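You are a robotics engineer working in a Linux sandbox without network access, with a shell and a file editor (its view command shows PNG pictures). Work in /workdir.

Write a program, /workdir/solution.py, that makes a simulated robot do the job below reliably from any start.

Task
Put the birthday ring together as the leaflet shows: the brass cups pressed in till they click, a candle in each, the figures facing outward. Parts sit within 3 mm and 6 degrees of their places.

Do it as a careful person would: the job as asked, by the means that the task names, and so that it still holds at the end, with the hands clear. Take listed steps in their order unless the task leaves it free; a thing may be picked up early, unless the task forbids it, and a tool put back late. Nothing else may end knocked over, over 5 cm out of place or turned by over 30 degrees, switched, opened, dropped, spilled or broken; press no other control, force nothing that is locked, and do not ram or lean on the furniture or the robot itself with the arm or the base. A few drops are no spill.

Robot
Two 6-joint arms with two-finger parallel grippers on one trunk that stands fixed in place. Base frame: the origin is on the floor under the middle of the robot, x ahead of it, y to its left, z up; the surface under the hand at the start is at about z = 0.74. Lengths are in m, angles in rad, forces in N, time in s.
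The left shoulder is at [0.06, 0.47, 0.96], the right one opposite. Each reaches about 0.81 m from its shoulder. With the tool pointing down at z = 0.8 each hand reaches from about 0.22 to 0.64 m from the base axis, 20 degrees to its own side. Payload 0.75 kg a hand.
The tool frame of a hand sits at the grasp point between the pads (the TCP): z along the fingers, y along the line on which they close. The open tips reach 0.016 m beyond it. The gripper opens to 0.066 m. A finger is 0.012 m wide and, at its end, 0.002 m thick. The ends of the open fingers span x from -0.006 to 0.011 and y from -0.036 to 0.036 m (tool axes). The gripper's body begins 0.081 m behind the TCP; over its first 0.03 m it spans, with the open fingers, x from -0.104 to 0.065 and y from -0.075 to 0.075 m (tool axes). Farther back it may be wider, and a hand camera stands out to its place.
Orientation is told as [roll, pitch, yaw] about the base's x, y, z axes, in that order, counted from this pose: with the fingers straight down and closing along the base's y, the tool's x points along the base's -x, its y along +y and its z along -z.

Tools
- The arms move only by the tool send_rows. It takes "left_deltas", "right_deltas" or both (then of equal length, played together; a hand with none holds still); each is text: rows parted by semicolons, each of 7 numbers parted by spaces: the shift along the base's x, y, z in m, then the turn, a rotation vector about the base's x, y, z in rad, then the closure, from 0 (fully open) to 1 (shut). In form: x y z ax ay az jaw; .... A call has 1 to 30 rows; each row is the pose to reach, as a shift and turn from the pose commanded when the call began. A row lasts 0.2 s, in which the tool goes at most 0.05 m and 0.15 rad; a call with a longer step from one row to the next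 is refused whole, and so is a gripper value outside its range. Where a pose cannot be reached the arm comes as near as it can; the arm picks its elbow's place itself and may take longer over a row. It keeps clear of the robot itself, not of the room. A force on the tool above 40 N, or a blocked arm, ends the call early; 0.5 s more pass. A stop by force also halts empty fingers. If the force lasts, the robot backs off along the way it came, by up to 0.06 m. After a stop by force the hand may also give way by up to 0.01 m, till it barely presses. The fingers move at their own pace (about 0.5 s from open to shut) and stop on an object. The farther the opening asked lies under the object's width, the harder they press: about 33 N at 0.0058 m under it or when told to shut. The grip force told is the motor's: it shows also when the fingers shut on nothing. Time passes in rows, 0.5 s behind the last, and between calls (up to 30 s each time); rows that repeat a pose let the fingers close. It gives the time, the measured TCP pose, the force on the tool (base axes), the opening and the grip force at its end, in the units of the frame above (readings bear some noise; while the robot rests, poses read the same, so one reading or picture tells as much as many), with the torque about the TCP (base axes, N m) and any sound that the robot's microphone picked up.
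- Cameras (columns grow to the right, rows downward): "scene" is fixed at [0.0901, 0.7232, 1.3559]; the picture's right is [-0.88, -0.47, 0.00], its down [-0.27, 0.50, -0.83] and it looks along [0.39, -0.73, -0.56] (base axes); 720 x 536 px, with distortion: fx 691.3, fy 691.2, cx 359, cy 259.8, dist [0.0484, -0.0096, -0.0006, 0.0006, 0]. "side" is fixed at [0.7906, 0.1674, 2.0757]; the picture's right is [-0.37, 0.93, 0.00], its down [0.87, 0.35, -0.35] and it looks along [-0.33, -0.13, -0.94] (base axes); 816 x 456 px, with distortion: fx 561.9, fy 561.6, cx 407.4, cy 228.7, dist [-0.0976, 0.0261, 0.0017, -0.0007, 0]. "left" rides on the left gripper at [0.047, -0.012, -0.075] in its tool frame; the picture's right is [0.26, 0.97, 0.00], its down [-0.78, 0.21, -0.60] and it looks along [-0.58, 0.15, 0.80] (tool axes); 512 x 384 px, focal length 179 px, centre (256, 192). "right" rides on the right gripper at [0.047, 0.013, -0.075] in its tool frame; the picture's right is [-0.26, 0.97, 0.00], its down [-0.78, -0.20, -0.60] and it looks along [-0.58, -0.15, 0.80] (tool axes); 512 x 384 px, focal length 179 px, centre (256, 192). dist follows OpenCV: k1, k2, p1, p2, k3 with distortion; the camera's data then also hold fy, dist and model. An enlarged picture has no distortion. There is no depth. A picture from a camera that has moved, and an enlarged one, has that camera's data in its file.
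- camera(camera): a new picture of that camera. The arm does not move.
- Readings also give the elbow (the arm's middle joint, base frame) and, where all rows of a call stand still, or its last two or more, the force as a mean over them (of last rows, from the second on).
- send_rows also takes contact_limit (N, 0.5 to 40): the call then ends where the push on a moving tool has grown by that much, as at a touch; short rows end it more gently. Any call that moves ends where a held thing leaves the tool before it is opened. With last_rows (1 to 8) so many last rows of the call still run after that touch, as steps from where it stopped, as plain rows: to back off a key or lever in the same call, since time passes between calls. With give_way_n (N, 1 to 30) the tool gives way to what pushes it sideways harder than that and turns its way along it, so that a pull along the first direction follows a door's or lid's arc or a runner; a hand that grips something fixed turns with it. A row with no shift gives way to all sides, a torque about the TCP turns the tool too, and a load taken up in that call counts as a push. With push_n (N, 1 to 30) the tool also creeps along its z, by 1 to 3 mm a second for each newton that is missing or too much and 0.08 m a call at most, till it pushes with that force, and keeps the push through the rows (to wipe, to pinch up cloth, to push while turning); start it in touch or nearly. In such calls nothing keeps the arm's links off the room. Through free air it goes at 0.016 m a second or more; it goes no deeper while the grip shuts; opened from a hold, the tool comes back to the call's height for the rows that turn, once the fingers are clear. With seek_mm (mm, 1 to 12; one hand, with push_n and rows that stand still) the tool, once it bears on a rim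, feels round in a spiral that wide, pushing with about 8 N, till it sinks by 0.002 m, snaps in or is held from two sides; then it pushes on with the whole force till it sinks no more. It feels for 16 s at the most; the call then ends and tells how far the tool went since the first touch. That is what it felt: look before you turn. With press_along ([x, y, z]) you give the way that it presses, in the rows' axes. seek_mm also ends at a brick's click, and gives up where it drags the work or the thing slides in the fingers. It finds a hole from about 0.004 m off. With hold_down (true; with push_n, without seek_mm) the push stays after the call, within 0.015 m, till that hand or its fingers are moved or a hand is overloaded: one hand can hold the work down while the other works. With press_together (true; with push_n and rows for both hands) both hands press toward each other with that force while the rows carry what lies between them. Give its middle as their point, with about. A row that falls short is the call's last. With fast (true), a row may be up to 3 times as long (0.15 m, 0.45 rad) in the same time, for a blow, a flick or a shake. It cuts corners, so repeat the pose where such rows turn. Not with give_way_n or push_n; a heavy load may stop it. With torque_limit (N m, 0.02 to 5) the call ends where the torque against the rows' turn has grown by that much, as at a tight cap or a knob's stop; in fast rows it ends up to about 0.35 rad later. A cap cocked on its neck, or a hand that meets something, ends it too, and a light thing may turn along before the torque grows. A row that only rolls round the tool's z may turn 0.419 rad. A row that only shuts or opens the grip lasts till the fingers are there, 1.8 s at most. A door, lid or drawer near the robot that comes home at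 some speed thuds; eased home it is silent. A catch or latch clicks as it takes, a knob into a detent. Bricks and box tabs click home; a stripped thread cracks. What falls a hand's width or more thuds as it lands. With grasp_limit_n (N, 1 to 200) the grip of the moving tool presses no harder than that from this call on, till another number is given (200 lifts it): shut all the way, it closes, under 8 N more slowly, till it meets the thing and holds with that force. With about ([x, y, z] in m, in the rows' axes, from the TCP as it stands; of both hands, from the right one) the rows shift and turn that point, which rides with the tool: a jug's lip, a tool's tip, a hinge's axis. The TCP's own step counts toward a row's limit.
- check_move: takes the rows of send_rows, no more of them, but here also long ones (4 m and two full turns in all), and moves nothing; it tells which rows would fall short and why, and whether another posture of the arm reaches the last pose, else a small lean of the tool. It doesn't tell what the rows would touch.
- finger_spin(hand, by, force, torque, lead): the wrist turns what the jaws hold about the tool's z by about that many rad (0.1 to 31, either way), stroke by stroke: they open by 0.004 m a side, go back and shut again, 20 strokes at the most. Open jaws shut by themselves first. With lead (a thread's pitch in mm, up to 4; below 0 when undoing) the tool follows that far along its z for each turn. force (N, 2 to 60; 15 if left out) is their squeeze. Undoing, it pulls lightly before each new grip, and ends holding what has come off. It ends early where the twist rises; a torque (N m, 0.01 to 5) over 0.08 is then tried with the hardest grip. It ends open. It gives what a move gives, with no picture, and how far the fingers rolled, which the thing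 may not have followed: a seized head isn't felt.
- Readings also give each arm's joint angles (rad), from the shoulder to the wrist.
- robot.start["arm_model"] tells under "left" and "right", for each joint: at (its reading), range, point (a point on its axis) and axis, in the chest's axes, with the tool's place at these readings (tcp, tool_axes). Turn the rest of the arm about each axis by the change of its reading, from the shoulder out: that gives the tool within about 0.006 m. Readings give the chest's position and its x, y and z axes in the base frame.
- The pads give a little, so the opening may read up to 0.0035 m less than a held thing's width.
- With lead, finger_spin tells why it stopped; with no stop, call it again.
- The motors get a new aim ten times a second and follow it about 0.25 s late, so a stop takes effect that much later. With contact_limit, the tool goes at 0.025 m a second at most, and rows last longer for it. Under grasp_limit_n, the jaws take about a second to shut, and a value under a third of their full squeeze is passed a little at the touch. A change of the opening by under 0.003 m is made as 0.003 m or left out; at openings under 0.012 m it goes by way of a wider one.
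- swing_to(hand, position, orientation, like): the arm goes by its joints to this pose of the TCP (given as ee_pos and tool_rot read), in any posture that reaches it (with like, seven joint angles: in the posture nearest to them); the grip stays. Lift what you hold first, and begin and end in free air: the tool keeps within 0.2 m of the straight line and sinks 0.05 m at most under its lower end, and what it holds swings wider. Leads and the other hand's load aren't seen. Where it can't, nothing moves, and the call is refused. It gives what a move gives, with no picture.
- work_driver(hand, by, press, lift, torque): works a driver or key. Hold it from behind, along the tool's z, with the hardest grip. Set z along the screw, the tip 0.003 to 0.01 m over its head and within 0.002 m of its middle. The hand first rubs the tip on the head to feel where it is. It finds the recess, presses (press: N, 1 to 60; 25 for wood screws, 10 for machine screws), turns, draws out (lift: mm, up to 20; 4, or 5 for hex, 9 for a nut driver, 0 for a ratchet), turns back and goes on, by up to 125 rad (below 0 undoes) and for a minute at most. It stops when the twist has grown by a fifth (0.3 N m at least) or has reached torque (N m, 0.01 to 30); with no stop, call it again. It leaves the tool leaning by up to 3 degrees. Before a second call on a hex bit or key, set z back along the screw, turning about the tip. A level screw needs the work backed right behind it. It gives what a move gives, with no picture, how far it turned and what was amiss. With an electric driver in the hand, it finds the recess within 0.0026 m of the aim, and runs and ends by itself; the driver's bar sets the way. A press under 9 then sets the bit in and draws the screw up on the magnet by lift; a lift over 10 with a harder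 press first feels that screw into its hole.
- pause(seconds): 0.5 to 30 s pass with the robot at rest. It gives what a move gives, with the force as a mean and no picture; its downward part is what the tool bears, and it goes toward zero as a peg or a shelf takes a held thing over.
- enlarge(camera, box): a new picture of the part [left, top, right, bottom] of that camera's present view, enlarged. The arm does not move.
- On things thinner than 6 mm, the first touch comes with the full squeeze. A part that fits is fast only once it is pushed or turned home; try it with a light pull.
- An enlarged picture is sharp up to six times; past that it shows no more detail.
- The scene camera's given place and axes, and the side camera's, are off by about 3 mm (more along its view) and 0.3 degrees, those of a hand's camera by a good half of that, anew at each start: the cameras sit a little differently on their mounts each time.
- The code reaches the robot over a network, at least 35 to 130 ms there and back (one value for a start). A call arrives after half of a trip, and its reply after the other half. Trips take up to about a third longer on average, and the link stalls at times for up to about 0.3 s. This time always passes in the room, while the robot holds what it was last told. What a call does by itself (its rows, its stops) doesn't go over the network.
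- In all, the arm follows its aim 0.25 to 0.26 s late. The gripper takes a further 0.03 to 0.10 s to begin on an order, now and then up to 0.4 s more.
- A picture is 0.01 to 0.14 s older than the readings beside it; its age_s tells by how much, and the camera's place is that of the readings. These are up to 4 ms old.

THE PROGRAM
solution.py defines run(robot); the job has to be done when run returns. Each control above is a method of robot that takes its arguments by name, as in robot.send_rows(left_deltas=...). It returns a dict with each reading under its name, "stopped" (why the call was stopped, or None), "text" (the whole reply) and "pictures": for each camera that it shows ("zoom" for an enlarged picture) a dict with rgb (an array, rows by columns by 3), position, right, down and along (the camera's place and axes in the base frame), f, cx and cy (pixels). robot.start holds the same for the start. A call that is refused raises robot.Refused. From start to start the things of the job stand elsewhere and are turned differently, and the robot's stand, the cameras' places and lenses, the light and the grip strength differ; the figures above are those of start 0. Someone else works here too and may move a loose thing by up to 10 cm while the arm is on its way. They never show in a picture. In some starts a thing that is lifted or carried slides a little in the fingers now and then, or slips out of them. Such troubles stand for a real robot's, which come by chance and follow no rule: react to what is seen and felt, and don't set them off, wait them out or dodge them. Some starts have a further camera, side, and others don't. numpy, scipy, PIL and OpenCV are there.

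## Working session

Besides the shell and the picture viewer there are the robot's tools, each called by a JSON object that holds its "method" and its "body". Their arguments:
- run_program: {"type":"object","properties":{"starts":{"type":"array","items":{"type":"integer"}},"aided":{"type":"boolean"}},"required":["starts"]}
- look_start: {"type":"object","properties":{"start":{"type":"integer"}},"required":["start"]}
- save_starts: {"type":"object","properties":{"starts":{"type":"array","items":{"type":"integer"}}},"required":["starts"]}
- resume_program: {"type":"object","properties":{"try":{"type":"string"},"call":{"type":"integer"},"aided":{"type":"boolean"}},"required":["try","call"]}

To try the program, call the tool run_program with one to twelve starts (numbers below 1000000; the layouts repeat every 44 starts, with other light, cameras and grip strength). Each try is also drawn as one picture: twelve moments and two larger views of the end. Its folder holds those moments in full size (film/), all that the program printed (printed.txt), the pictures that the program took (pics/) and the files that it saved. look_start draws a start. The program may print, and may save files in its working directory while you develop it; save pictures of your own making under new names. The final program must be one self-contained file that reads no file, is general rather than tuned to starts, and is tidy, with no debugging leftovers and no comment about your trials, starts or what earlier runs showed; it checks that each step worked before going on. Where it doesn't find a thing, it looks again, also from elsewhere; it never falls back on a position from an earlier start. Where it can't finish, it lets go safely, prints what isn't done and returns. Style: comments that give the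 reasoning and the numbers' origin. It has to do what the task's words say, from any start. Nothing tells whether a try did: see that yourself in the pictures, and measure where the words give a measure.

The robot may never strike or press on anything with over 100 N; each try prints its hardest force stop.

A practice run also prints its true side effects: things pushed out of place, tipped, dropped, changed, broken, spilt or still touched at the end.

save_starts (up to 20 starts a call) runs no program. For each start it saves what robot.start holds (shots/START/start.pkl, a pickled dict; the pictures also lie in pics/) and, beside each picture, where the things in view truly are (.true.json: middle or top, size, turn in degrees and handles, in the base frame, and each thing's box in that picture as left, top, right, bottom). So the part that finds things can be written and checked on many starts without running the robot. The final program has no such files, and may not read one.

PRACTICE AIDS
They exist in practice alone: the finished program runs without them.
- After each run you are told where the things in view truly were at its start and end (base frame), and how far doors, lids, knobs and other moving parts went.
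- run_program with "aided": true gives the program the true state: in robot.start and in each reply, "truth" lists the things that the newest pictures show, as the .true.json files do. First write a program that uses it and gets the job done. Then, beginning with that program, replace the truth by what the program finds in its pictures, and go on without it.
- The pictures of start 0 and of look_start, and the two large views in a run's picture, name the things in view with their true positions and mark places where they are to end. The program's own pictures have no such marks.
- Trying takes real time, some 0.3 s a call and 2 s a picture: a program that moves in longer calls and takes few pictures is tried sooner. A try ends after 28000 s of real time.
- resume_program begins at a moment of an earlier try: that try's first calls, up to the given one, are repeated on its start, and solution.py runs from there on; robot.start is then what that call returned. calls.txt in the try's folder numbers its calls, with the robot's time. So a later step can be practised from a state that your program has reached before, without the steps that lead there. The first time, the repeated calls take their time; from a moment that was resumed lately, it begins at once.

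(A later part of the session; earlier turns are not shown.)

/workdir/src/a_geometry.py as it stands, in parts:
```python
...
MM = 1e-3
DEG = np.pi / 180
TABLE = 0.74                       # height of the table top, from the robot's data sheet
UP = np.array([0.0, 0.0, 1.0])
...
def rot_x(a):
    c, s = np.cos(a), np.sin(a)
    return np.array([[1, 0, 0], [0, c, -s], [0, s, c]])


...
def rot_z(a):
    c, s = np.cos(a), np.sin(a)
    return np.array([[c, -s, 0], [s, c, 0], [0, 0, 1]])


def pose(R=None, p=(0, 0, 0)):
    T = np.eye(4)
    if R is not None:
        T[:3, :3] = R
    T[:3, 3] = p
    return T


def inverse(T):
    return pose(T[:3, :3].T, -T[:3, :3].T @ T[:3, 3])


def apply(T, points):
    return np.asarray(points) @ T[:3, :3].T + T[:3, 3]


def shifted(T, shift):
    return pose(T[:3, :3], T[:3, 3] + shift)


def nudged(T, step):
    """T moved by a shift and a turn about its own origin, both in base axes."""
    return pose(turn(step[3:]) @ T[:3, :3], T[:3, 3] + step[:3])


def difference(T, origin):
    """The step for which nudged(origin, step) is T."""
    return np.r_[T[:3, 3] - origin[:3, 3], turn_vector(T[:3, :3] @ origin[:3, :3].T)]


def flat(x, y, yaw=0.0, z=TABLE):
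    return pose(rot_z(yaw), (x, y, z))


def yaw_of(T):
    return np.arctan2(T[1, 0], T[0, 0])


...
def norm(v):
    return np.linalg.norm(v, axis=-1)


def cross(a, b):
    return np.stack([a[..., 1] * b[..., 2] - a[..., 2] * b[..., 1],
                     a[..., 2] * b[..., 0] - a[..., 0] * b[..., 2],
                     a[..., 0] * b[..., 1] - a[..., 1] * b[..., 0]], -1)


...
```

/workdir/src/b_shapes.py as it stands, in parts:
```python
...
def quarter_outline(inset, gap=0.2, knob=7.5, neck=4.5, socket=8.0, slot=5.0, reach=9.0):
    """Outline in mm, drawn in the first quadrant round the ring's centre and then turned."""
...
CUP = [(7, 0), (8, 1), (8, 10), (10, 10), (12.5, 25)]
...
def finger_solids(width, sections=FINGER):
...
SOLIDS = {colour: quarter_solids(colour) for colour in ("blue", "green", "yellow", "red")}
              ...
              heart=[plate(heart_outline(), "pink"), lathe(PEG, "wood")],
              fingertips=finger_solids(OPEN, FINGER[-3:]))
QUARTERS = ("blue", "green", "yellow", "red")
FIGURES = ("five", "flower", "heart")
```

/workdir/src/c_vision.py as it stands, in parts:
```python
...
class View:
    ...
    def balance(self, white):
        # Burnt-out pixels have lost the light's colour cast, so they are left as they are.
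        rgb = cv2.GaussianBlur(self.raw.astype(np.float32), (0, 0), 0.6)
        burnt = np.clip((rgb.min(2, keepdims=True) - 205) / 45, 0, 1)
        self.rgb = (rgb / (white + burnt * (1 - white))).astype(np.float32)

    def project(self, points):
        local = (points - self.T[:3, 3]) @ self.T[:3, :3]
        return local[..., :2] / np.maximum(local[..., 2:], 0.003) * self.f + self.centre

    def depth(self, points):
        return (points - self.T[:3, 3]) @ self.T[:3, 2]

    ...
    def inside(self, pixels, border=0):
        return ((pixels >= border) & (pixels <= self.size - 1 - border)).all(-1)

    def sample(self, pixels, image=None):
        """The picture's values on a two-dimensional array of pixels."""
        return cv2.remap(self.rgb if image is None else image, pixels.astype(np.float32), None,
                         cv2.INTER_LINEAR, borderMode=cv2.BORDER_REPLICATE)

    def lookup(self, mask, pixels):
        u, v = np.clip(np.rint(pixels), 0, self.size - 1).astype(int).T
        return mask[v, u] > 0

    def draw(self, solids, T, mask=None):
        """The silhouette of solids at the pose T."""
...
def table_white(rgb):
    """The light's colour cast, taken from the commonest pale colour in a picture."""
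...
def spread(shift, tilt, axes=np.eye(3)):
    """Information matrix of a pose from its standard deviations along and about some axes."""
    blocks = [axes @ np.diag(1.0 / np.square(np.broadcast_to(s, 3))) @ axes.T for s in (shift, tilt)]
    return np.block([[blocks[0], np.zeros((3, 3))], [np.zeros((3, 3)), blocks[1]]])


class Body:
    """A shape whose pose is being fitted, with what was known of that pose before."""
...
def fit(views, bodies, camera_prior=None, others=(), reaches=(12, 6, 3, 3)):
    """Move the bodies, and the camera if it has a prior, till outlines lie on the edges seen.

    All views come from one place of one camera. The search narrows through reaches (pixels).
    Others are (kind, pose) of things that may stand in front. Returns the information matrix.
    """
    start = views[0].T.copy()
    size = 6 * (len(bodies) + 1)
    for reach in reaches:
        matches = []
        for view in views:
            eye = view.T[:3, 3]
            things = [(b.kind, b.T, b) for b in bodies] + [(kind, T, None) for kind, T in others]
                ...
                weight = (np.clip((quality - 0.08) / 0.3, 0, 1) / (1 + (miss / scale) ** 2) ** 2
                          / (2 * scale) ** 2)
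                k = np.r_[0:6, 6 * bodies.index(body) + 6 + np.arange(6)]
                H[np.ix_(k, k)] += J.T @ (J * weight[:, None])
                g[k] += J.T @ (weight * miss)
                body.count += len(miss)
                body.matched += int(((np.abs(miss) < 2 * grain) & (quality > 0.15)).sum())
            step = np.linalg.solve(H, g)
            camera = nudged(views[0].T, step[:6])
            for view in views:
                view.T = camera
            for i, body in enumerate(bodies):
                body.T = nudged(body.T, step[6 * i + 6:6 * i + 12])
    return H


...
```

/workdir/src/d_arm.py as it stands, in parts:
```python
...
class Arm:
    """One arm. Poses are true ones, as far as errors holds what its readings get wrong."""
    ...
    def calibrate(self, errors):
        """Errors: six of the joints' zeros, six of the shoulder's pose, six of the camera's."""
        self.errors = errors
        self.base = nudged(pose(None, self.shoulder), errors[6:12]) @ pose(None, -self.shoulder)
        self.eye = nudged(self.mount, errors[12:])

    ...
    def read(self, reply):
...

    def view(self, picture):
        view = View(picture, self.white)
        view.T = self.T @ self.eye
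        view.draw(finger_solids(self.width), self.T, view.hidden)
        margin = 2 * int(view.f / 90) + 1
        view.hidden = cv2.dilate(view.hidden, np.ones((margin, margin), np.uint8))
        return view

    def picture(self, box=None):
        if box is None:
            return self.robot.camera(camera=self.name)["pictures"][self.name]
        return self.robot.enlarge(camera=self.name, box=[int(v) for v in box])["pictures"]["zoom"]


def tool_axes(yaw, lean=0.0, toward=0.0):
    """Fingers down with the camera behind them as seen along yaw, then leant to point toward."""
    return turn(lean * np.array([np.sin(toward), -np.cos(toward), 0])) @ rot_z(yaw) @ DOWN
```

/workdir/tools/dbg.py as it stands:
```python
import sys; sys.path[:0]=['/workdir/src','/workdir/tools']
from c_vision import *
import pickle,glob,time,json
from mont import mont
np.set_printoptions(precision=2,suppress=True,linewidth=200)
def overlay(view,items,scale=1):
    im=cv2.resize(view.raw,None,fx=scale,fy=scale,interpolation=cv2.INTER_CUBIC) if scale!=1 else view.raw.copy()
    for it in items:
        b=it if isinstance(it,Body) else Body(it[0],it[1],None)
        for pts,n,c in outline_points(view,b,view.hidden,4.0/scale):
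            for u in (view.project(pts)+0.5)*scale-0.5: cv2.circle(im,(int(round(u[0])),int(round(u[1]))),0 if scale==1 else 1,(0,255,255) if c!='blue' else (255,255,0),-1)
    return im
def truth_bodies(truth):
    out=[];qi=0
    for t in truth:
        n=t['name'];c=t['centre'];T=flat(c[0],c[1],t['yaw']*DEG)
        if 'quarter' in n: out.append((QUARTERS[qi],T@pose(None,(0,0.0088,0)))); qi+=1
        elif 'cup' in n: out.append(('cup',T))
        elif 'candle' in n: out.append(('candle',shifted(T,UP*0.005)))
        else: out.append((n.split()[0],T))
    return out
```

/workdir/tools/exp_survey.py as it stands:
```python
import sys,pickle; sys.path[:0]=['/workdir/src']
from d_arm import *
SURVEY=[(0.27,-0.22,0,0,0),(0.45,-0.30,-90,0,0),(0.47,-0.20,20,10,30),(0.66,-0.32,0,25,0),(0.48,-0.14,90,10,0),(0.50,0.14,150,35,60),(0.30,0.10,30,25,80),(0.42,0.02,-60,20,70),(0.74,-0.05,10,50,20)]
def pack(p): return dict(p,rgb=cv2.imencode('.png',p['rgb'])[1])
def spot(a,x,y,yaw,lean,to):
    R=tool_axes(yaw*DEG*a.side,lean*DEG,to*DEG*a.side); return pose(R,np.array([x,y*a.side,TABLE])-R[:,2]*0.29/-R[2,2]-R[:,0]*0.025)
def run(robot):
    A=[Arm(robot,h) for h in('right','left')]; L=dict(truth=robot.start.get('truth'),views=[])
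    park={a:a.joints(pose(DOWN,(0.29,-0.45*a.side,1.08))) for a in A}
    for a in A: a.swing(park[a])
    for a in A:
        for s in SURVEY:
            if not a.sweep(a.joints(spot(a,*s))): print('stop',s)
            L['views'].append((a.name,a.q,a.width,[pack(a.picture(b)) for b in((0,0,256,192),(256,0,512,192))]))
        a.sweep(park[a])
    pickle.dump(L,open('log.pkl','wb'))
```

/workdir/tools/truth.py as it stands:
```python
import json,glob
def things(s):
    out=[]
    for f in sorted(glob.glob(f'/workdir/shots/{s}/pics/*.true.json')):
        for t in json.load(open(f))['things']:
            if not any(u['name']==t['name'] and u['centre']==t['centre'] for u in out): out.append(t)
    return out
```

{"method": "run_program", "body": {"starts": [0,1,7,8,10,18,24,29,37,41], "aided": true}}

```text
start 0: the program ran to its end; ended at 99 s after 64 calls; force stops 0; side effects: none; picture: runs/014_start0/film.png
truly, at the start (base frame, m): ring quarter middle [0.537, 0.026, 0.749], turned -174.0 degrees; ring quarter middle [0.508, 0.255, 0.749], turned -63.0 degrees; ring quarter middle [0.338, -0.029, 0.749], turned 105.0 degrees; ring quarter middle [0.32, 0.249, 0.749], turned 37.0 degrees; birthday candle middle [0.562, -0.109, 0.785], turned 180.0 degrees; birthday candle middle [0.562, -0.148, 0.785], turned 180.0 degrees; birthday candle middle [0.562, -0.187, 0.785], turned 180.0 degrees; birthday candle middle [0.562, -0.226, 0.785], turned 180.0 degrees; birthday candle middle [0.562, -0.265, 0.785], turned 180.0 degrees; heart figure middle [0.348, -0.146, 0.764], turned 26.0 degrees; flower figure middle [0.517, -0.357, 0.768], turned 3.0 degrees; five figure middle [0.476, -0.051, 0.771], turned -64.0 degrees; brass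 candle cup middle [0.44, 0.129, 0.752], turned 69.0 degrees; brass candle cup middle [0.364, 0.139, 0.752], turned -6.0 degrees; brass candle cup middle [0.271, -0.258, 0.752], turned 144.0 degrees; brass candle cup middle [0.371, -0.336, 0.752], turned -170.0 degrees
truly, at the end (base frame, m): ring quarter middle [0.537, 0.026, 0.749], turned -174.0 degrees; ring quarter middle [0.508, 0.255, 0.749], turned -63.0 degrees; ring quarter middle [0.338, -0.029, 0.749], turned 105.0 degrees; ring quarter middle [0.32, 0.249, 0.749], turned 37.0 degrees; birthday candle middle [0.562, -0.109, 0.785], turned 180.0 degrees; birthday candle middle [0.562, -0.148, 0.785], turned 180.0 degrees; birthday candle middle [0.562, -0.187, 0.785], turned 180.0 degrees; birthday candle middle [0.562, -0.226, 0.785], turned 180.0 degrees; birthday candle middle [0.562, -0.265, 0.785], turned 180.0 degrees; heart figure middle [0.348, -0.146, 0.764], turned 26.0 degrees; flower figure middle [0.517, -0.357, 0.768], turned 3.0 degrees; five figure middle [0.476, -0.051, 0.771], turned -64.0 degrees; brass candle cup middle [0.44, 0.129, 0.752], turned 69.0 degrees; brass candle cup middle [0.364, 0.139, 0.752], turned -6.0 degrees; brass candle cup middle [0.271, -0.258, 0.752], turned 144.0 degrees; brass candle cup middle [0.371, -0.336, 0.752], turned -170.0 degrees

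start 1: the program ran to its end; ended at 96 s after 64 calls; force stops 0; side effects: none; picture: runs/014_start1/film.png
truly, at the start (base frame, m): ring quarter middle [0.323, 0.025, 0.749], turned 86.0 degrees; ring quarter middle [0.508, 0.037, 0.749], turned -90.0 degrees; ring quarter middle [0.325, 0.204, 0.749], turned -84.0 degrees; ring quarter middle [0.52, 0.188, 0.749], turned -169.0 degrees; birthday candle middle [0.575, -0.204, 0.785], turned 180.0 degrees; birthday candle middle [0.575, -0.243, 0.785], turned 180.0 degrees; birthday candle middle [0.575, -0.282, 0.785], turned 180.0 degrees; birthday candle middle [0.575, -0.321, 0.785], turned 180.0 degrees; birthday candle middle [0.575, -0.36, 0.785], turned 180.0 degrees; heart figure middle [0.364, -0.174, 0.764], turned 70.0 degrees; flower figure middle [0.348, -0.241, 0.768], turned 80.0 degrees; five figure middle [0.386, -0.116, 0.771], turned 49.0 degrees; brass candle cup middle [0.255, -0.01, 0.752], turned 93.0 degrees; brass candle cup middle [0.505, -0.137, 0.752], turned -15.0 degrees; brass candle cup middle [0.444, 0.007, 0.752], turned -172.0 degrees; brass candle cup middle [0.717, -0.355, 0.752], turned 82.0 degrees
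truly, at the end (base frame, m): ring quarter middle [0.323, 0.025, 0.749], turned 86.0 degrees; ring quarter middle [0.508, 0.037, 0.749], turned -90.0 degrees; ring quarter middle [0.325, 0.204, 0.749], turned -84.0 degrees; ring quarter middle [0.52, 0.188, 0.749], turned -169.0 degrees; birthday candle middle [0.575, -0.204, 0.785], turned 180.0 degrees; birthday candle middle [0.575, -0.243, 0.785], turned 180.0 degrees; birthday candle middle [0.575, -0.282, 0.785], turned 180.0 degrees; birthday candle middle [0.575, -0.321, 0.785], turned 180.0 degrees; birthday candle middle [0.575, -0.36, 0.785], turned 180.0 degrees; heart figure middle [0.364, -0.174, 0.764], turned 70.0 degrees; flower figure middle [0.348, -0.241, 0.768], turned 80.0 degrees; five figure middle [0.386, -0.116, 0.771], turned 49.0 degrees; brass candle cup middle [0.255, -0.01, 0.752], turned 93.0 degrees; brass candle cup middle [0.505, -0.137, 0.752], turned -15.0 degrees; brass candle cup middle [0.444, 0.007, 0.752], turned -172.0 degrees; brass candle cup middle [0.717, -0.355, 0.752], turned 82.0 degrees

start 7: the program ran to its end; ended at 101 s after 64 calls; force stops 0; side effects: none; picture: runs/014_start7/film.png
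truly, at the start (base frame, m): ring quarter middle [0.536, -0.005, 0.749], turned 82.0 degrees; ring quarter middle [0.594, 0.185, 0.749], turned -99.0 degrees; ring quarter middle [0.361, 0.167, 0.749], turned -82.0 degrees; ring quarter middle [0.474, 0.174, 0.749], turned -93.0 degrees; birthday candle middle [0.632, -0.198, 0.785], turned 178.0 degrees; birthday candle middle [0.63, -0.237, 0.785], turned 178.0 degrees; birthday candle middle [0.629, -0.276, 0.785], turned 178.0 degrees; birthday candle middle [0.627, -0.315, 0.785], turned 178.0 degrees; birthday candle middle [0.626, -0.354, 0.785], turned 178.0 degrees; heart figure middle [0.568, -0.305, 0.764], turned 121.0 degrees; flower figure middle [0.545, -0.135, 0.768], turned 15.0 degrees; five figure middle [0.442, -0.27, 0.771], turned -47.0 degrees; brass candle cup middle [0.387, -0.055, 0.752], turned -79.0 degrees; brass candle cup middle [0.341, -0.209, 0.752], turned 79.0 degrees; brass candle cup middle [0.39, -0.268, 0.752], turned 9.0 degrees; brass candle cup middle [0.4, 0.046, 0.752], turned -15.0 degrees
truly, at the end (base frame, m): ring quarter middle [0.536, -0.005, 0.749], turned 82.0 degrees; ring quarter middle [0.594, 0.185, 0.749], turned -99.0 degrees; ring quarter middle [0.361, 0.167, 0.749], turned -82.0 degrees; ring quarter middle [0.474, 0.174, 0.749], turned -93.0 degrees; birthday candle middle [0.632, -0.198, 0.785], turned 178.0 degrees; birthday candle middle [0.63, -0.237, 0.785], turned 178.0 degrees; birthday candle middle [0.629, -0.276, 0.785], turned 178.0 degrees; birthday candle middle [0.627, -0.315, 0.785], turned 178.0 degrees; birthday candle middle [0.626, -0.354, 0.785], turned 178.0 degrees; heart figure middle [0.568, -0.305, 0.764], turned 121.0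 degrees; flower figure middle [0.545, -0.135, 0.768], turned 15.0 degrees; five figure middle [0.442, -0.27, 0.771], turned -47.0 degrees; brass candle cup middle [0.387, -0.055, 0.752], turned -79.0 degrees; brass candle cup middle [0.341, -0.209, 0.752], turned 79.0 degrees; brass candle cup middle [0.39, -0.268, 0.752], turned 9.0 degrees; brass candle cup middle [0.4, 0.046, 0.752], turned -15.0 degrees

start 8: the program ran to its end; ended at 99 s after 64 calls; force stops 0; side effects: none; picture: runs/014_start8/film.png
truly, at the start (base frame, m): ring quarter middle [0.488, 0.204, 0.749], turned 93.0 degrees; ring quarter middle [0.545, 0.389, 0.749], turned 4.0 degrees; ring quarter middle [0.343, 0.243, 0.749], turned 179.0 degrees; ring quarter middle [0.308, 0.136, 0.749], turned -160.0 degrees; birthday candle middle [0.525, -0.054, 0.785], turned 180.0 degrees; birthday candle middle [0.525, -0.093, 0.785], turned 180.0 degrees; birthday candle middle [0.525, -0.132, 0.785], turned 180.0 degrees; birthday candle middle [0.525, -0.171, 0.785], turned 180.0 degrees; birthday candle middle [0.525, -0.21, 0.785], turned 180.0 degrees; heart figure middle [0.544, 0.013, 0.764], turned 6.0 degrees; flower figure middle [0.352, -0.103, 0.768], turned -29.0 degrees; five figure middle [0.224, -0.071, 0.771], turned 142.0 degrees; brass candle cup middle [0.453, 0.075, 0.752], turned 171.0 degrees; brass candle cup middle [0.31, -0.015, 0.752], turned 157.0 degrees; brass candle cup middle [0.674, -0.18, 0.752], turned -32.0 degrees; brass candle cup middle [0.37, 0.024, 0.752], turned 85.0 degrees
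truly, at the end (base frame, m): ring quarter middle [0.488, 0.204, 0.749], turned 93.0 degrees; ring quarter middle [0.545, 0.389, 0.749], turned 4.0 degrees; ring quarter middle [0.343, 0.243, 0.749], turned 179.0 degrees; ring quarter middle [0.308, 0.136, 0.749], turned -160.0 degrees; birthday candle middle [0.525, -0.054, 0.785], turned 180.0 degrees; birthday candle middle [0.525, -0.093, 0.785], turned 180.0 degrees; birthday candle middle [0.525, -0.132, 0.785], turned 180.0 degrees; birthday candle middle [0.525, -0.171, 0.785], turned 180.0 degrees; birthday candle middle [0.525, -0.21, 0.785], turned 180.0 degrees; heart figure middle [0.544, 0.013, 0.764], turned 6.0 degrees; flower figure middle [0.352, -0.103, 0.768], turned -29.0 degrees; five figure middle [0.224, -0.071, 0.771], turned 142.0 degrees; brass candle cup middle [0.453, 0.075, 0.752], turned 171.0 degrees; brass candle cup middle [0.31, -0.015, 0.752], turned 157.0 degrees; brass candle cup middle [0.674, -0.18, 0.752], turned -32.0 degrees; brass candle cup middle [0.37, 0.024, 0.752], turned 85.0 degrees

start 10: the program ran to its end; ended at 97 s after 64 calls; force stops 0; side effects: none; picture: runs/014_start10/film.png
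truly, at the start (base frame, m): ring quarter middle [0.518, 0.095, 0.749], turned -62.0 degrees; ring quarter middle [0.534, 0.281, 0.749], turned 5.0 degrees; ring quarter middle [0.342, 0.025, 0.749], turned 150.0 degrees; ring quarter middle [0.372, 0.257, 0.749], turned -57.0 degrees; birthday candle middle [0.559, -0.135, 0.785], turned -175.0 degrees; birthday candle middle [0.562, -0.174, 0.785], turned -175.0 degrees; birthday candle middle [0.566, -0.212, 0.785], turned -175.0 degrees; birthday candle middle [0.569, -0.251, 0.785], turned -175.0 degrees; birthday candle middle [0.573, -0.29, 0.785], turned -175.0 degrees; heart figure middle [0.722, -0.274, 0.764], turned 148.0 degrees; flower figure middle [0.39, -0.278, 0.749], turned -83.0 degrees; five figure middle [0.362, -0.141, 0.771], turned 3.0 degrees; brass candle cup middle [0.486, -0.064, 0.752], turned 70.0 degrees; brass candle cup middle [0.287, -0.144, 0.752], turned 169.0 degrees; brass candle cup middle [0.33, -0.284, 0.752], turned 152.0 degrees; brass candle cup middle [0.252, -0.273, 0.752], turned 73.0 degrees
truly, at the end (base frame, m): ring quarter middle [0.518, 0.095, 0.749], turned -62.0 degrees; ring quarter middle [0.534, 0.281, 0.749], turned 5.0 degrees; ring quarter middle [0.342, 0.025, 0.749], turned 150.0 degrees; ring quarter middle [0.372, 0.257, 0.749], turned -57.0 degrees; birthday candle middle [0.559, -0.135, 0.785], turned -175.0 degrees; birthday candle middle [0.562, -0.174, 0.785], turned -175.0 degrees; birthday candle middle [0.566, -0.212, 0.785], turned -175.0 degrees; birthday candle middle [0.569, -0.251, 0.785], turned -175.0 degrees; birthday candle middle [0.573, -0.29, 0.785], turned -175.0 degrees; heart figure middle [0.722, -0.274, 0.764],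 turned 148.0 degrees; flower figure middle [0.39, -0.278, 0.749], turned -83.0 degrees; five figure middle [0.362, -0.141, 0.771], turned 3.0 degrees; brass candle cup middle [0.486, -0.064, 0.752], turned 70.0 degrees; brass candle cup middle [0.287, -0.144, 0.752], turned 169.0 degrees; brass candle cup middle [0.33, -0.284, 0.752], turned 152.0 degrees; brass candle cup middle [0.252, -0.273, 0.752], turned 73.0 degrees

start 18: the program ran to its end; ended at 103 s after 64 calls; force stops 0; side effects: none; picture: runs/014_start18/film.png
truly, at the start (base frame, m): ring quarter middle [0.513, 0.106, 0.749], turned 61.0 degrees; ring quarter middle [0.594, 0.302, 0.749], turned -113.0 degrees; ring quarter middle [0.338, 0.322, 0.749], turned 52.0 degrees; ring quarter middle [0.472, 0.351, 0.749], turned -79.0 degrees; birthday candle middle [0.61, -0.07, 0.785], turned 174.0 degrees; birthday candle middle [0.606, -0.108, 0.785], turned 174.0 degrees; birthday candle middle [0.602, -0.147, 0.785], turned 174.0 degrees; birthday candle middle [0.598, -0.186, 0.785], turned 174.0 degrees; birthday candle middle [0.594, -0.225, 0.785], turned 174.0 degrees; heart figure middle [0.351, -0.135, 0.764], turned 25.0 degrees; flower figure middle [0.398, -0.199, 0.768], turned -110.0 degrees; five figure middle [0.69, -0.186, 0.771], turned -177.0 degrees; brass candle cup middle [0.347, 0.127, 0.752], turned 90.0 degrees; brass candle cup middle [0.406, 0.06, 0.752], turned 162.0 degrees; brass candle cup middle [0.465, 0.238, 0.752], turned 53.0 degrees; brass candle cup middle [0.444, -0.119, 0.752], turned 95.0 degrees
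truly, at the end (base frame, m): ring quarter middle [0.513, 0.106, 0.749], turned 61.0 degrees; ring quarter middle [0.594, 0.302, 0.749], turned -113.0 degrees; ring quarter middle [0.338, 0.322, 0.749], turned 52.0 degrees; ring quarter middle [0.472, 0.351, 0.749], turned -79.0 degrees; birthday candle middle [0.61, -0.07, 0.785], turned 174.0 degrees; birthday candle middle [0.606, -0.108, 0.785], turned 174.0 degrees; birthday candle middle [0.602, -0.147, 0.785], turned 174.0 degrees; birthday candle middle [0.598, -0.186, 0.785], turned 174.0 degrees; birthday candle middle [0.594, -0.225, 0.785], turned 174.0 degrees; heart figure middle [0.351, -0.135, 0.764], turned 25.0 degrees; flower figure middle [0.398, -0.199, 0.768], turned -110.0 degrees; five figure middle [0.69, -0.186, 0.771], turned -177.0 degrees; brass candle cup middle [0.347, 0.127, 0.752], turned 90.0 degrees; brass candle cup middle [0.406, 0.06, 0.752], turned 162.0 degrees; brass candle cup middle [0.465, 0.238, 0.752], turned 53.0 degrees; brass candle cup middle [0.444, -0.119, 0.752], turned 95.0 degrees

start 24: the program ran to its end; ended at 98 s after 64 calls; force stops 0; side effects: none; picture: runs/014_start24/film.png
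truly, at the start (base frame, m): ring quarter middle [0.56, -0.003, 0.749], turned 44.0 degrees; ring quarter middle [0.613, 0.18, 0.749], turned -107.0 degrees; ring quarter middle [0.39, -0.031, 0.749], turned -40.0 degrees; ring quarter middle [0.394, 0.157, 0.749], turned -85.0 degrees; birthday candle middle [0.622, -0.177, 0.785], turned -175.0 degrees; birthday candle middle [0.625, -0.216, 0.785], turned -175.0 degrees; birthday candle middle [0.629, -0.255, 0.785], turned -175.0 degrees; birthday candle middle [0.632, -0.293, 0.785], turned -175.0 degrees; birthday candle middle [0.636, -0.332, 0.785], turned -175.0 degrees; heart figure middle [0.57, -0.279, 0.75], turned 70.0 degrees; flower figure middle [0.522, -0.124, 0.768], turned -96.0 degrees; five figure middle [0.398, -0.187, 0.771], turned -4.0 degrees; brass candle cup middle [0.382, -0.241, 0.752], turned 49.0 degrees; brass candle cup middle [0.443, -0.151, 0.752], turned -64.0 degrees; brass candle cup middle [0.445, -0.218, 0.752], turned 75.0 degrees; brass candle cup middle [0.335, -0.173, 0.752], turned 30.0 degrees
truly, at the end (base frame, m): ring quarter middle [0.56, -0.003, 0.749], turned 44.0 degrees; ring quarter middle [0.613, 0.18, 0.749], turned -107.0 degrees; ring quarter middle [0.39, -0.031, 0.749], turned -40.0 degrees; ring quarter middle [0.394, 0.157, 0.749], turned -85.0 degrees; birthday candle middle [0.622, -0.177, 0.785], turned -175.0 degrees; birthday candle middle [0.625, -0.216, 0.785], turned -175.0 degrees; birthday candle middle [0.629, -0.255, 0.785], turned -175.0 degrees; birthday candle middle [0.632, -0.293, 0.785], turned -175.0 degrees; birthday candle middle [0.636, -0.332, 0.785], turned -175.0 degrees; heart figure middle [0.57, -0.279, 0.75],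 turned 70.0 degrees; flower figure middle [0.522, -0.124, 0.768], turned -96.0 degrees; five figure middle [0.398, -0.187, 0.771], turned -4.0 degrees; brass candle cup middle [0.382, -0.241, 0.752], turned 49.0 degrees; brass candle cup middle [0.443, -0.151, 0.752], turned -64.0 degrees; brass candle cup middle [0.445, -0.218, 0.752], turned 75.0 degrees; brass candle cup middle [0.335, -0.173, 0.752], turned 30.0 degrees

start 29: the program ran to its end; ended at 96 s after 64 calls; force stops 0; side effects: none; picture: runs/014_start29/film.png
truly, at the start (base frame, m): ring quarter middle [0.47, -0.054, 0.749], turned 8.0 degrees; ring quarter middle [0.472, 0.058, 0.749], turned -16.0 degrees; ring quarter middle [0.234, 0.082, 0.749], turned -86.0 degrees; ring quarter middle [0.351, 0.221, 0.749], turned -177.0 degrees; birthday candle middle [0.505, -0.162, 0.785], turned -178.0 degrees; birthday candle middle [0.507, -0.201, 0.785], turned -178.0 degrees; birthday candle middle [0.508, -0.24, 0.785], turned -178.0 degrees; birthday candle middle [0.51, -0.279, 0.785], turned -178.0 degrees; birthday candle middle [0.512, -0.318, 0.785], turned -178.0 degrees; heart figure middle [0.225, -0.069, 0.764], turned 77.0 degrees; flower figure middle [0.276, -0.185, 0.768], turned -178.0 degrees; five figure middle [0.262, -0.244, 0.771], turned -142.0 degrees; brass candle cup middle [0.329, -0.176, 0.752], turned 16.0 degrees; brass candle cup middle [0.326, -0.249, 0.752], turned -173.0 degrees; brass candle cup middle [0.353, 0.134, 0.752], turned 42.0 degrees; brass candle cup middle [0.29, -0.069, 0.752], turned 5.0 degrees
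truly, at the end (base frame, m): ring quarter middle [0.47, -0.054, 0.749], turned 8.0 degrees; ring quarter middle [0.472, 0.058, 0.749], turned -16.0 degrees; ring quarter middle [0.234, 0.082, 0.749], turned -86.0 degrees; ring quarter middle [0.351, 0.221, 0.749], turned -177.0 degrees; birthday candle middle [0.505, -0.162, 0.785], turned -178.0 degrees; birthday candle middle [0.507, -0.201, 0.785], turned -178.0 degrees; birthday candle middle [0.508, -0.24, 0.785], turned -178.0 degrees; birthday candle middle [0.51, -0.279, 0.785], turned -178.0 degrees; birthday candle middle [0.512, -0.318, 0.785], turned -178.0 degrees; heart figure middle [0.225, -0.069, 0.764], turned 77.0 degrees; flower figure middle [0.276, -0.185, 0.768], turned -178.0 degrees; five figure middle [0.262, -0.244, 0.771], turned -142.0 degrees; brass candle cup middle [0.329, -0.176, 0.752], turned 16.0 degrees; brass candle cup middle [0.326, -0.249, 0.752], turned -173.0 degrees; brass candle cup middle [0.353, 0.134, 0.752], turned 42.0 degrees; brass candle cup middle [0.29, -0.069, 0.752], turned 5.0 degrees

start 37: the program ran to its end; ended at 98 s after 64 calls; force stops 0; side effects: none; picture: runs/014_start37/film.png
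truly, at the start (base frame, m): ring quarter middle [0.281, -0.272, 0.749], turned 2.0 degrees; ring quarter middle [0.492, 0.175, 0.749], turned -65.0 degrees; ring quarter middle [0.351, 0.188, 0.749], turned 83.0 degrees; ring quarter middle [0.353, 0.012, 0.749], turned -95.0 degrees; birthday candle middle [0.526, -0.208, 0.785], turned -179.0 degrees; birthday candle middle [0.527, -0.247, 0.785], turned -179.0 degrees; birthday candle middle [0.528, -0.286, 0.785], turned -179.0 degrees; birthday candle middle [0.529, -0.325, 0.785], turned -179.0 degrees; birthday candle middle [0.53, -0.364, 0.785], turned -179.0 degrees; heart figure middle [0.523, -0.142, 0.764], turned 103.0 degrees; flower figure middle [0.346, -0.122, 0.768], turned 12.0 degrees; five figure middle [0.457, -0.147, 0.771], turned -64.0 degrees; brass candle cup middle [0.267, 0.014, 0.752], turned 77.0 degrees; brass candle cup middle [0.233, 0.077, 0.752], turned -38.0 degrees; brass candle cup middle [0.453, -0.036, 0.752], turned 76.0 degrees; brass candle cup middle [0.543, -0.008, 0.752], turned -16.0 degrees
truly, at the end (base frame, m): ring quarter middle [0.281, -0.272, 0.749], turned 2.0 degrees; ring quarter middle [0.492, 0.175, 0.749], turned -65.0 degrees; ring quarter middle [0.351, 0.188, 0.749], turned 83.0 degrees; ring quarter middle [0.353, 0.012, 0.749], turned -95.0 degrees; birthday candle middle [0.526, -0.208, 0.785], turned -179.0 degrees; birthday candle middle [0.527, -0.247, 0.785], turned -179.0 degrees; birthday candle middle [0.528, -0.286, 0.785], turned -179.0 degrees; birthday candle middle [0.529, -0.325, 0.785], turned -179.0 degrees; birthday candle middle [0.53, -0.364, 0.785], turned -179.0 degrees; heart figure middle [0.523, -0.142, 0.764],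 turned 103.0 degrees; flower figure middle [0.346, -0.122, 0.768], turned 12.0 degrees; five figure middle [0.457, -0.147, 0.771], turned -64.0 degrees; brass candle cup middle [0.267, 0.014, 0.752], turned 77.0 degrees; brass candle cup middle [0.233, 0.077, 0.752], turned -38.0 degrees; brass candle cup middle [0.453, -0.036, 0.752], turned 76.0 degrees; brass candle cup middle [0.543, -0.008, 0.752], turned -16.0 degrees

start 41: the program ran to its end; ended at 100 s after 64 calls; force stops 0; side effects: none; picture: runs/014_start41/film.png
truly, at the start (base frame, m): ring quarter middle [0.555, 0.15, 0.749], turned -89.0 degrees; ring quarter middle [0.496, 0.342, 0.749], turned 99.0 degrees; ring quarter middle [0.349, 0.347, 0.749], turned -134.0 degrees; ring quarter middle [0.441, 0.132, 0.749], turned -95.0 degrees; birthday candle middle [0.612, -0.055, 0.785], turned -152.0 degrees; birthday candle middle [0.63, -0.089, 0.785], turned -152.0 degrees; birthday candle middle [0.649, -0.124, 0.785], turned -152.0 degrees; birthday candle middle [0.667, -0.158, 0.785], turned -152.0 degrees; birthday candle middle [0.685, -0.193, 0.785], turned -152.0 degrees; heart figure middle [0.308, 0.048, 0.764], turned 28.0 degrees; flower figure middle [0.301, -0.162, 0.768], turned -131.0 degrees; five figure middle [0.401, -0.006, 0.771], turned 119.0 degrees; brass candle cup middle [0.292, 0.098, 0.752], turned -82.0 degrees; brass candle cup middle [0.371, 0.119, 0.752], turned 68.0 degrees; brass candle cup middle [0.365, 0.176, 0.752], turned -100.0 degrees; brass candle cup middle [0.251, -0.027, 0.752], turned -41.0 degrees
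truly, at the end (base frame, m): ring quarter middle [0.555, 0.15, 0.749], turned -89.0 degrees; ring quarter middle [0.496, 0.342, 0.749], turned 99.0 degrees; ring quarter middle [0.349, 0.347, 0.749], turned -134.0 degrees; ring quarter middle [0.441, 0.132, 0.749], turned -95.0 degrees; birthday candle middle [0.612, -0.055, 0.785], turned -152.0 degrees; birthday candle middle [0.63, -0.089, 0.785], turned -152.0 degrees; birthday candle middle [0.649, -0.124, 0.785], turned -152.0 degrees; birthday candle middle [0.667, -0.158, 0.785], turned -152.0 degrees; birthday candle middle [0.685, -0.193, 0.785], turned -152.0 degrees; heart figure middle [0.308, 0.048, 0.764], turned 28.0 degrees; flower figure middle [0.301, -0.162, 0.768], turned -131.0 degrees; five figure middle [0.401, -0.006, 0.771], turned 119.0 degrees; brass candle cup middle [0.292, 0.098, 0.752], turned -82.0 degrees; brass candle cup middle [0.371, 0.119, 0.752], turned 68.0 degrees; brass candle cup middle [0.365, 0.176, 0.752], turned -100.0 degrees; brass candle cup middle [0.251, -0.027, 0.752], turned -41.0 degrees
```

```bash
cd /workdir
python - <<'EOF'
s=open('src/c_vision.py').read()
s=s.replace('''    All views come from one place of one camera. The search narrows through reaches (pixels).
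''','''    With a camera prior, all views come from one place. The search narrows through reaches (pixels).
''')
s=s.replace('''            camera = nudged(views[0].T, step[:6])
            for view in views:
                view.T = camera
''','''            if camera_prior is not None:
                camera = nudged(views[0].T, step[:6])
                for view in views:
                    view.T = camera
''')
open('src/c_vision.py','w').write(s)

s=open('src/b_shapes.py').read()
s+='''

def points_within(outline, spacing):
    """A grid of points (mm) that lie well inside an outline."""
    contour = np.asarray(outline, np.float32)
    steps = np.arange(-30, 31) * float(spacing)
    return np.array([(u, v) for u in steps for v in steps
                     if cv2.pointPolygonTest(contour, (u, v), True) > 1.5])


def core_points(kind):
    """Points inside the coloured body of a part."""
    if kind in QUARTERS:
        return np.insert(points_within(quarter_outline(0), 8), 2, 10, axis=1) * MM
    if kind == "candle":
        return np.outer(np.arange(15, 68, 4), UP) * MM
    if kind == "cup":
        section = points_within(CUP + [(-r, z) for r, z in CUP[::-1]], 4)
        return np.vstack([np.insert(section, axis, 0, axis=1) for axis in (0, 1)]) * MM
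    return np.insert(points_within(SOLIDS[kind][0].rings[0][:, ::2] / MM, 5), 1, 0, axis=1) * MM


def corners(kind):
    return np.vstack([solid.rings.reshape(-1, 3) for solid in SOLIDS[kind]])


def resting_poses(kind):
    """The ways in which a part can rest on the table, upright first."""
    tips = {"cup": (0, 80, 180), "candle": (0, 90)}.get(kind, (0,) if kind in QUARTERS else (0, 97, -97))
    poses = [pose(rot_x(tip * DEG)) for tip in tips]
    return [shifted(T, UP * (TABLE - apply(T, corners(kind))[:, 2].min())) for T in poses]


COUNTS = dict.fromkeys(QUARTERS + FIGURES, 1) | {"cup": 5, "candle": 5}
CORES = {kind: core_points(kind) for kind in COUNTS}
'''
open('src/b_shapes.py','w').write(s)

s=open('src/d_arm.py').read()
a=s.index('    def view(self, picture):'); b=s.index('def tool_axes')
s=s[:a]+'''    def picture(self, box=None):
        if box is None:
            return self.robot.camera(camera=self.name)["pictures"][self.name]
        return self.robot.enlarge(camera=self.name, box=[int(v) for v in box])["pictures"]["zoom"]

    def wide_picture(self):
        """The upper half of the camera's view, which the fingers leave free, at twice the size."""
        left, right = self.picture((0, 0, 256, 192)), self.picture((256, 0, 512, 192))
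        return dict(left, rgb=np.hstack([left["rgb"], right["rgb"]]))


class HandView(View):
    """A picture from a hand's camera, in which the fingers hide their part."""

    def __init__(self, arm, picture):
        super().__init__(picture, arm.white)
        self.arm, self.q, self.width = arm, arm.q, arm.width
        self.place()

    def place(self):
        """Put the camera where the arm's calibration has it."""
        tool = self.arm.tool(self.q)
        self.T = tool @ self.arm.eye
        fingers = self.draw(finger_solids(self.width), tool)
        self.hidden = cv2.dilate(fingers, np.ones((2 * int(self.f / 90) + 1,) * 2, np.uint8))

    @property
    def tool(self):
        """The tool's pose that goes with the camera's, which a fit may have corrected."""
        return self.T @ inverse(self.arm.eye)


'''+s[b:]
open('src/d_arm.py','w').write(s)
EOF
cat > src/e_finding.py <<'EOF'
from d_arm import *


# ---------------------------------------------------------------- finding the parts

CELL = 3 * MM
LAYERS = np.array([4, 11, 19, 28, 38, 49, 61]) * MM      # heights over the table
AREA = (np.array([0.14, -0.52]), np.array([0.82, 0.52]))  # all that the hands can reach on it


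def grid_points(area, z):
    x, y = np.meshgrid(*(np.arange(low, high, CELL) for low, high in zip(*area)), indexing="ij")
    return np.stack([x, y, np.full_like(x, z)], -1)


def seen_at(view, points, image, hidden):
    """A picture's values at a grid of points, and weights that are zero where it shows none."""
    pixels = view.project(points)
    depth = view.depth(points)
    shown = view.inside(pixels, 1) & (depth > 0.02) & (view.sample(pixels, hidden) == 0)
    # Pictures count by their sharpness, up to the half millimetre per pixel that is of use.
    return view.sample(pixels, image), shown * np.minimum(view.f / np.maximum(depth, 0.02) / 2000, 1) ** 2


def colour_volume(views, colour, area, layers, known=()):
    """How far the views agree on a colour in each cell of space; things known hide their part."""
    total = weights = 0.0
    for view in views:
        hidden = view.hidden.copy()
        for kind, T in known:
            hidden |= cv2.dilate(view.draw(SOLIDS[kind], T), np.ones((3, 3), np.uint8))
        points = np.concatenate([grid_points(area, TABLE + z) for z in layers])
        like, weight = seen_at(view, points, view.likeness(colour), hidden)
        total, weights = total + like * weight, weights + weight
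    # A cell that no picture shows speaks neither for the colour nor against it.
    volume = (total + 0.3 * 0.02) / (weights + 0.02)
    return volume.reshape(len(layers), -1, volume.shape[1])


def proposals(views, kind, area=AREA, known=(), least=0.45):
    """Poses of a part that are filled with its colour: for one place after another, the best few."""
    layers = LAYERS[1:2] if kind in QUARTERS else LAYERS
    volume = colour_volume(views, SOLIDS[kind][0].colour, area, layers, known)
    seeds = np.argwhere(volume.max(0) > 0.55)
    volume = np.pad(volume, ((0, 0), (30, 30), (30, 30)))
    options, scores = [], []
    for rest in resting_poses(kind):
        round_one = kind in ("cup", "candle") and abs(rest[2, 2]) > 0.9
        for yaw in np.arange(0, 360 if kind in QUARTERS or rest[2, 2] < 0.9 else 180,
                             360 if round_one else 10 if kind in QUARTERS else 15):
            T = pose(rot_z(yaw * DEG)) @ rest
            core = apply(T, CORES[kind])
            middle = np.zeros(2) if kind in QUARTERS else core[:, :2].mean(0)
            cells = seeds[:, None] + 30 + np.rint((core[:, :2] - middle) / CELL).astype(int)
            layer = np.abs(core[:, 2:] - TABLE - layers).argmin(1)
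            scores.append(volume[layer, cells[..., 0], cells[..., 1]].mean(1))
            options.append(shifted(T, np.r_[-middle, 0]))
    scores = np.array(scores)
    size = np.ptp(CORES[kind], axis=0).max() if kind != "candle" else 30 * MM
    while scores.size and scores.max() > least:
        best = seeds[scores.max(0).argmax()]
        near = norm(seeds - best) * CELL < 0.75 * size
        poses = []
        for i in np.argsort(-scores[:, near].max(1)):
            T = shifted(options[i], np.r_[area[0] + seeds[near][scores[i, near].argmax()] * CELL, 0])
            if scores[i, near].max() < 0.8 * scores.max() or len(poses) == 4:
                break
            if all(norm(difference(T, other)[3:]) > 25 * DEG for other in poses):
                poses.append(T)
        yield scores.max(), poses
        scores[:, near] = 0


def resting_prior(kind, T, shift=5 * MM, yaw=15 * DEG):
    """What is known of a part's pose when it rests on the table."""
    upright = abs(T[2, 2]) > 0.99 and kind != "candle"
    rise, tip = (0.2 * MM, 0.1 * DEG) if upright else (2 * MM, 2 * DEG)
    return spread([shift, shift, rise], [tip, tip, yaw])


def showing(views, kind, T, most=5):
    """The views that show a part best."""
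    def worth(view):
        core = apply(T, CORES[kind])
        pixels = view.project(core)
        share = np.mean(view.inside(pixels, 2) & ~view.lookup(view.hidden, pixels) & (view.depth(core) > 0.02))
        return share ** 2 * view.f / norm(core.mean(0) - view.T[:3, 3]) * (share > 0.3)

    return [view for view in sorted(views, key=worth, reverse=True)[:most] if worth(view) > 0]


def find(views, kind, area=AREA, known=(), tries=12):
    """Parts of a kind that the views show, as fitted bodies, the surest first."""
    found = []
    for _, (colour_score, poses) in zip(range(tries), proposals(views, kind, area, known)):
        bodies = [Body(kind, T, resting_prior(kind, T)) for T in poses]
        chosen = showing(views, kind, poses[0])
        if not chosen:
            continue
        for body in bodies:
            reach = 4 * MM * max(view.f / view.depth(body.T[:3, 3]) for view in chosen)
            fit(chosen, [body], None, known, (max(reach, 5), max(reach / 2, 4), 3))
        best = max(bodies, key=lambda body: body.score)
        best.colour_score = colour_score
        found.append(best)
    return sorted(found, key=lambda body: -body.score * body.colour_score)


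# ---------------------------------------------------------------- calibrating the arms
# The hands lie some degrees from where they are read, mostly through the joints' zeros. Seeing
# the same parts from many postures gives those zeros, and the parts' places along with them.

ERROR_SPREAD = np.r_[0.025, 0.010, 0.010, 0.055, 0.055, 0.055, [4 * MM] * 3, [0.005] * 3,
                     [0.7 * MM] * 3, [0.004] * 3]


def camera_shift(views):
    """How far a camera sits from its nominal place, from where it sees the open fingertips."""
    shifts = []
    for view in views:
        view.T, view.hidden = view.arm.mount, np.zeros_like(view.hidden)
        tips = Body("fingertips", np.eye(4), spread(2.5 * MM, 1e-4))
        fit([view], [tips], reaches=(24, 12, 6, 3))
        shifts.append((tips.matched, -tips.T[:3, 3]))
    shifts.sort(key=lambda item: -item[0])
    return np.median([shift for _, shift in shifts[:len(shifts) // 2 + 1]], 0)


class Sighting:
    """A part's pose as one picture alone has it, and how well that picture tells it."""

    def __init__(self, view, index, body, information):
        self.view, self.index, self.camera, self.T = view, index, view.T, body.T
        sight = body.T[:3, 3] - view.T[:3, 3]
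        # A blurred outline seems a little too large or small, which spoils the distance of small
        # parts; the readings themselves are good to half a millimetre and a tenth of a degree.
        blur = np.r_[sight * (0.004 if body.kind in QUARTERS else 0.05), np.zeros(3)]
        noise = np.diag(np.r_[[0.7 * MM] * 3, [0.003] * 3] ** 2)
        self.information = np.linalg.inv(np.linalg.inv(information) + np.outer(blur, blur) + noise)


def sighting(view, index, kind, T, others, slack):
    """Fit a part to one picture, from a pose that may be off by slack; None if it does not fit."""
    tip = 0.1 if kind in QUARTERS else 0.03
    body = Body(kind, T, spread(2 * slack, [tip, tip, 0.15]))
    reach = slack * view.f / view.depth(T[:3, 3])
    H = fit([view], [body], None, others, [r for r in (reach, reach * 0.6, reach * 0.3) if r > 4] + [4, 3])
    if body.score > 0.6 and body.matched > (40 if kind in QUARTERS else 12):
        return Sighting(view, index, body, H[6:, 6:] - 0.9 * body.prior)
    return None


def adjust(arms, sightings, parts, centres):
    """Solve for the arms' errors, which scatter about centres, and the poses of parts."""
    base = 18 * len(arms)
    for round_ in range(8):
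        size = base + 6 * len(parts)
        H, g = np.zeros((size, size)), np.zeros(size)
        for i, arm in enumerate(arms):
            k = slice(18 * i, 18 * i + 18)
            H[k, k], g[k] = np.diag(ERROR_SPREAD ** -2), (centres[i] - arm.errors) / ERROR_SPREAD ** 2
        for i, part in enumerate(parts):
            k = slice(base + 6 * i, base + 6 * i + 6)
            H[k, k], g[k] = part.prior, -part.prior @ difference(part.T, part.before)
        slopes = {view: camera_slopes(view) for view in {s.view for s in sightings}}
        for s in sightings:
            camera, slope = slopes[s.view]
            T = parts[s.index].T
            miss = difference(s.camera @ inverse(camera) @ T, s.T)
            moved = np.vstack([slope[:3] + cross(slope[3:].T, T[:3, 3] - camera[:3, 3]).T, slope[3:]])
            J = np.c_[-moved, np.eye(6)]
            # The first rounds forgive much; the later ones leave out what does not agree.
            W = s.information / (1 + miss @ s.information @ miss / (9 * 4.0 ** max(4 - round_, 0)))
            k = np.r_[18 * arms.index(s.view.arm) + np.arange(18), base + 6 * s.index + np.arange(6)]
            H[np.ix_(k, k)] += J.T @ W @ J
            g[k] -= J.T @ W @ miss
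        step = np.linalg.solve(H, g)
        for i, arm in enumerate(arms):
            arm.calibrate(arm.errors + step[18 * i:18 * i + 18])
        for i, part in enumerate(parts):
            part.T = nudged(part.T, step[base + 6 * i:base + 6 * i + 6])
    return np.linalg.inv(H)


def camera_slopes(view):
    """A view's camera pose, and how it changes with each of its arm's errors."""
    arm, errors = view.arm, view.arm.errors
    poses = []
    for step in np.vstack([np.eye(18) * 1e-5, np.zeros(18)]):
        arm.calibrate(errors + step)
        poses.append(arm.tool(view.q) @ arm.eye)
    return poses[-1], np.array([difference(T, poses[-1]) for T in poses[:-1]]).T / 1e-5


def first_sightings(views):
    """The quarters as each picture alone shows them, before the arms are calibrated."""
    sightings = []
    for view in views:
        for index, kind in enumerate(QUARTERS):
            for _, (_, poses) in zip(range(2), proposals([view], kind, least=0.65)):
                sightings.append(sighting(view, index, kind, poses[0], (), 12 * MM))
    return [s for s in sightings if s is not None]
EOF
python - <<'EOF'
s=open('/workdir/src/c_vision.py').read()
s=s.replace('''        self.rgb = (rgb / (white + burnt * (1 - white))).astype(np.float32)
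''','''        self.rgb = (rgb / (white + burnt * (1 - white))).astype(np.float32)
        self.maps = {}

    def likeness(self, colour):
        if colour not in self.maps:
            self.maps[colour] = (255 * likeness(self.rgb, colour)).astype(np.uint8)
        return self.maps[colour].astype(np.float32) / 255
''')
open('/workdir/src/c_vision.py','w').write(s)
EOF
cat > tools/t_survey.py <<'EOF'
from dbg import *
from e_finding import *
from truth import things
def load(s,run='014'):
    L=pickle.load(open(f'/workdir/runs/{run}_start{s}/log.pkl','rb'))
    class R: start=pickle.load(open(f'/workdir/shots/{s}/start.pkl','rb'))
    A={h:Arm(R,h) for h in('right','left')}; V=[]
    for h,q,w,ps in L['views']:
        A[h].q,A[h].width=q,w; V.append(HandView(A[h],dict(ps[0],rgb=np.hstack([cv2.imdecode(p['rgb'],1) for p in ps]))))
    return list(A.values()),V
def calib(arms,V,say=print):
    t=time.time(); centres=[]
    for a in arms:
        own=[v for v in V if v.arm is a]; a.white=np.median([table_white(v.raw) for v in own],0)
        for v in own: v.balance(a.white)
        e=np.zeros(18); e[12:15]=camera_shift(own); a.calibrate(e); centres.append(e)
        for v in own: v.place()
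    S=first_sightings(V); say('first',[[sum(s.index==i and s.view.arm is a for s in S) for i in range(4)] for a in arms],round(time.time()-t,1))
    parts=[]
    for i,k in enumerate(QUARTERS):
        own=[s.T for s in S if s.index==i]; T=min(own,key=lambda T:sum(min(norm(T[:2,3]-U[:2,3]),.06) for U in own)); T=flat(*T[:2,3],yaw_of(T))
        parts.append(Body(k,T,resting_prior(k,T,0.1,1)))
    for slack in (None,6*MM,3*MM):
        if slack:
            S=[sighting(v,i,p.kind,p.T,[(o.kind,o.T) for o in parts if o is not p],slack) for i,p in enumerate(parts) for v in showing(V,p.kind,p.T,20)]; n=len(S); S=[s for s in S if s]
        C=adjust(arms,S,parts,centres)
        for v in V: v.place()
        say(len(S),slack and n,*[a.errors[:9]*1000 for a in arms],round(time.time()-t,1))
    return parts,centres
if __name__=='__main__':
  np.set_printoptions(precision=1)
  for s in map(int,sys.argv[1:]):
    arms,V=load(s); parts,c=calib(arms,V); TB=truth_bodies(things(s))
    print(s,'eye',[x[12:15]*1000 for x in c],[a.errors[12:15]*1000 for a in arms],'err',*[difference(p.T,T)[[0,1,5]]*1000 for p,(k,T) in zip(parts,TB)])
EOF
cd tools && python t_survey.py 0 7 29
```

```text
first [[4, 3, 5, 2], [3, 4, 4, 2]] 2.9
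27 None [ 26.5   5.3   0.8 -92.2 -14.9  41.9  -0.6   2.1  -3.6] [  5.6   4.    4.9 -22.5  -0.1  63.5   0.5  -2.1   0.1] 3.0
29 29 [ 27.7   6.2  -0.3 -93.4 -15.4  42.5  -0.7   2.4  -3.5] [  4.4   3.2   4.2 -22.5   2.   63.6   0.6  -2.4  -0.5] 3.5
29 29 [ 27.8   6.4  -0.1 -93.4 -16.   42.5  -0.7   2.3  -3.3] [  4.4   3.3   4.1 -22.4   1.9  63.5   0.6  -2.3  -0.3] 3.9
0 eye [array([-0.3,  0.6, -0.3]), array([ 1.8,  0.8, -1. ])] [array([-0.6,  0.8, -0.1]), array([ 1.7,  0.6, -1.2])] err [ 0.8 -1.1  5.8] [ 0.6 -1.6 -0.1] [ 1.3 -1.6  9. ] [ 0.7 -1.3  5.4]
first [[3, 1, 2, 4], [3, 3, 4, 4]] 3.0
24 None [ 2.9 -1.2  0.6 -7.3 31.1 20.9 -0.2 -0.5 -2.7] [-6.1 -1.2  7.8 22.9 20.9 30.9  0.3  0.5 -1.2] 3.1
32 34 [ 3.1 -0.9  0.8 -7.1 31.7 21.  -0.2 -0.5 -2.5] [-6.1 -0.3  7.  23.7 21.5 31.3  0.3  0.5 -1.3] 3.6
31 34 [ 3.  -0.6 -0.8 -7.4 33.3 20.7 -0.2 -0.4 -2.5] [-6.2 -0.5  7.1 23.8 21.5 31.3  0.3  0.4 -1.3] 4.0
7 eye [array([ 2.9, -1.2, -0.8]), array([ 0.2,  1.2, -0.5])] [array([ 2.9, -1.3, -0.6]), array([ 0.3,  0.9, -0.8])] err [-6.1 -0.3  5.4] [-6.7  0.   0.9] [-6.3 -1.   3.1] [-6.2 -0.6  2.9]
first [[4, 5, 1, 2], [5, 4, 3, 2]] 2.9
26 None [  2.3  -1.9   2.2 -32.7  -0.7 -31.8   0.7   1.9  -1.2] [ 29.    5.4  -0.2 -68.2 -51.4  71.7  -0.8  -1.9  -2.5] 3.0
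30 30 [  2.6  -1.7   1.9 -34.3  -0.2 -31.1   0.7   2.2  -1.2] [ 29.5   6.3  -2.7 -69.7 -49.6  73.2  -0.8  -2.1  -3.2] 3.6
30 30 [  2.6  -1.8   1.9 -34.3  -0.2 -31.1   0.7   2.2  -1.1] [ 29.6   6.2  -2.5 -69.8 -49.8  73.2  -0.8  -2.1  -3.1] 3.9
29 eye [array([ 1.6,  1.4, -0.4]), array([ 0.1, -1.4,  1.3])] [array([ 1.8,  1.3, -0.3]), array([ 0.1, -1.6,  1.3])] err [  4.6  -2.3 -13.6] [  5.1  -2.9 -15.6] [ 6.8 -1.1 -9.6] [  7.2  -1.6 -16.9]
```

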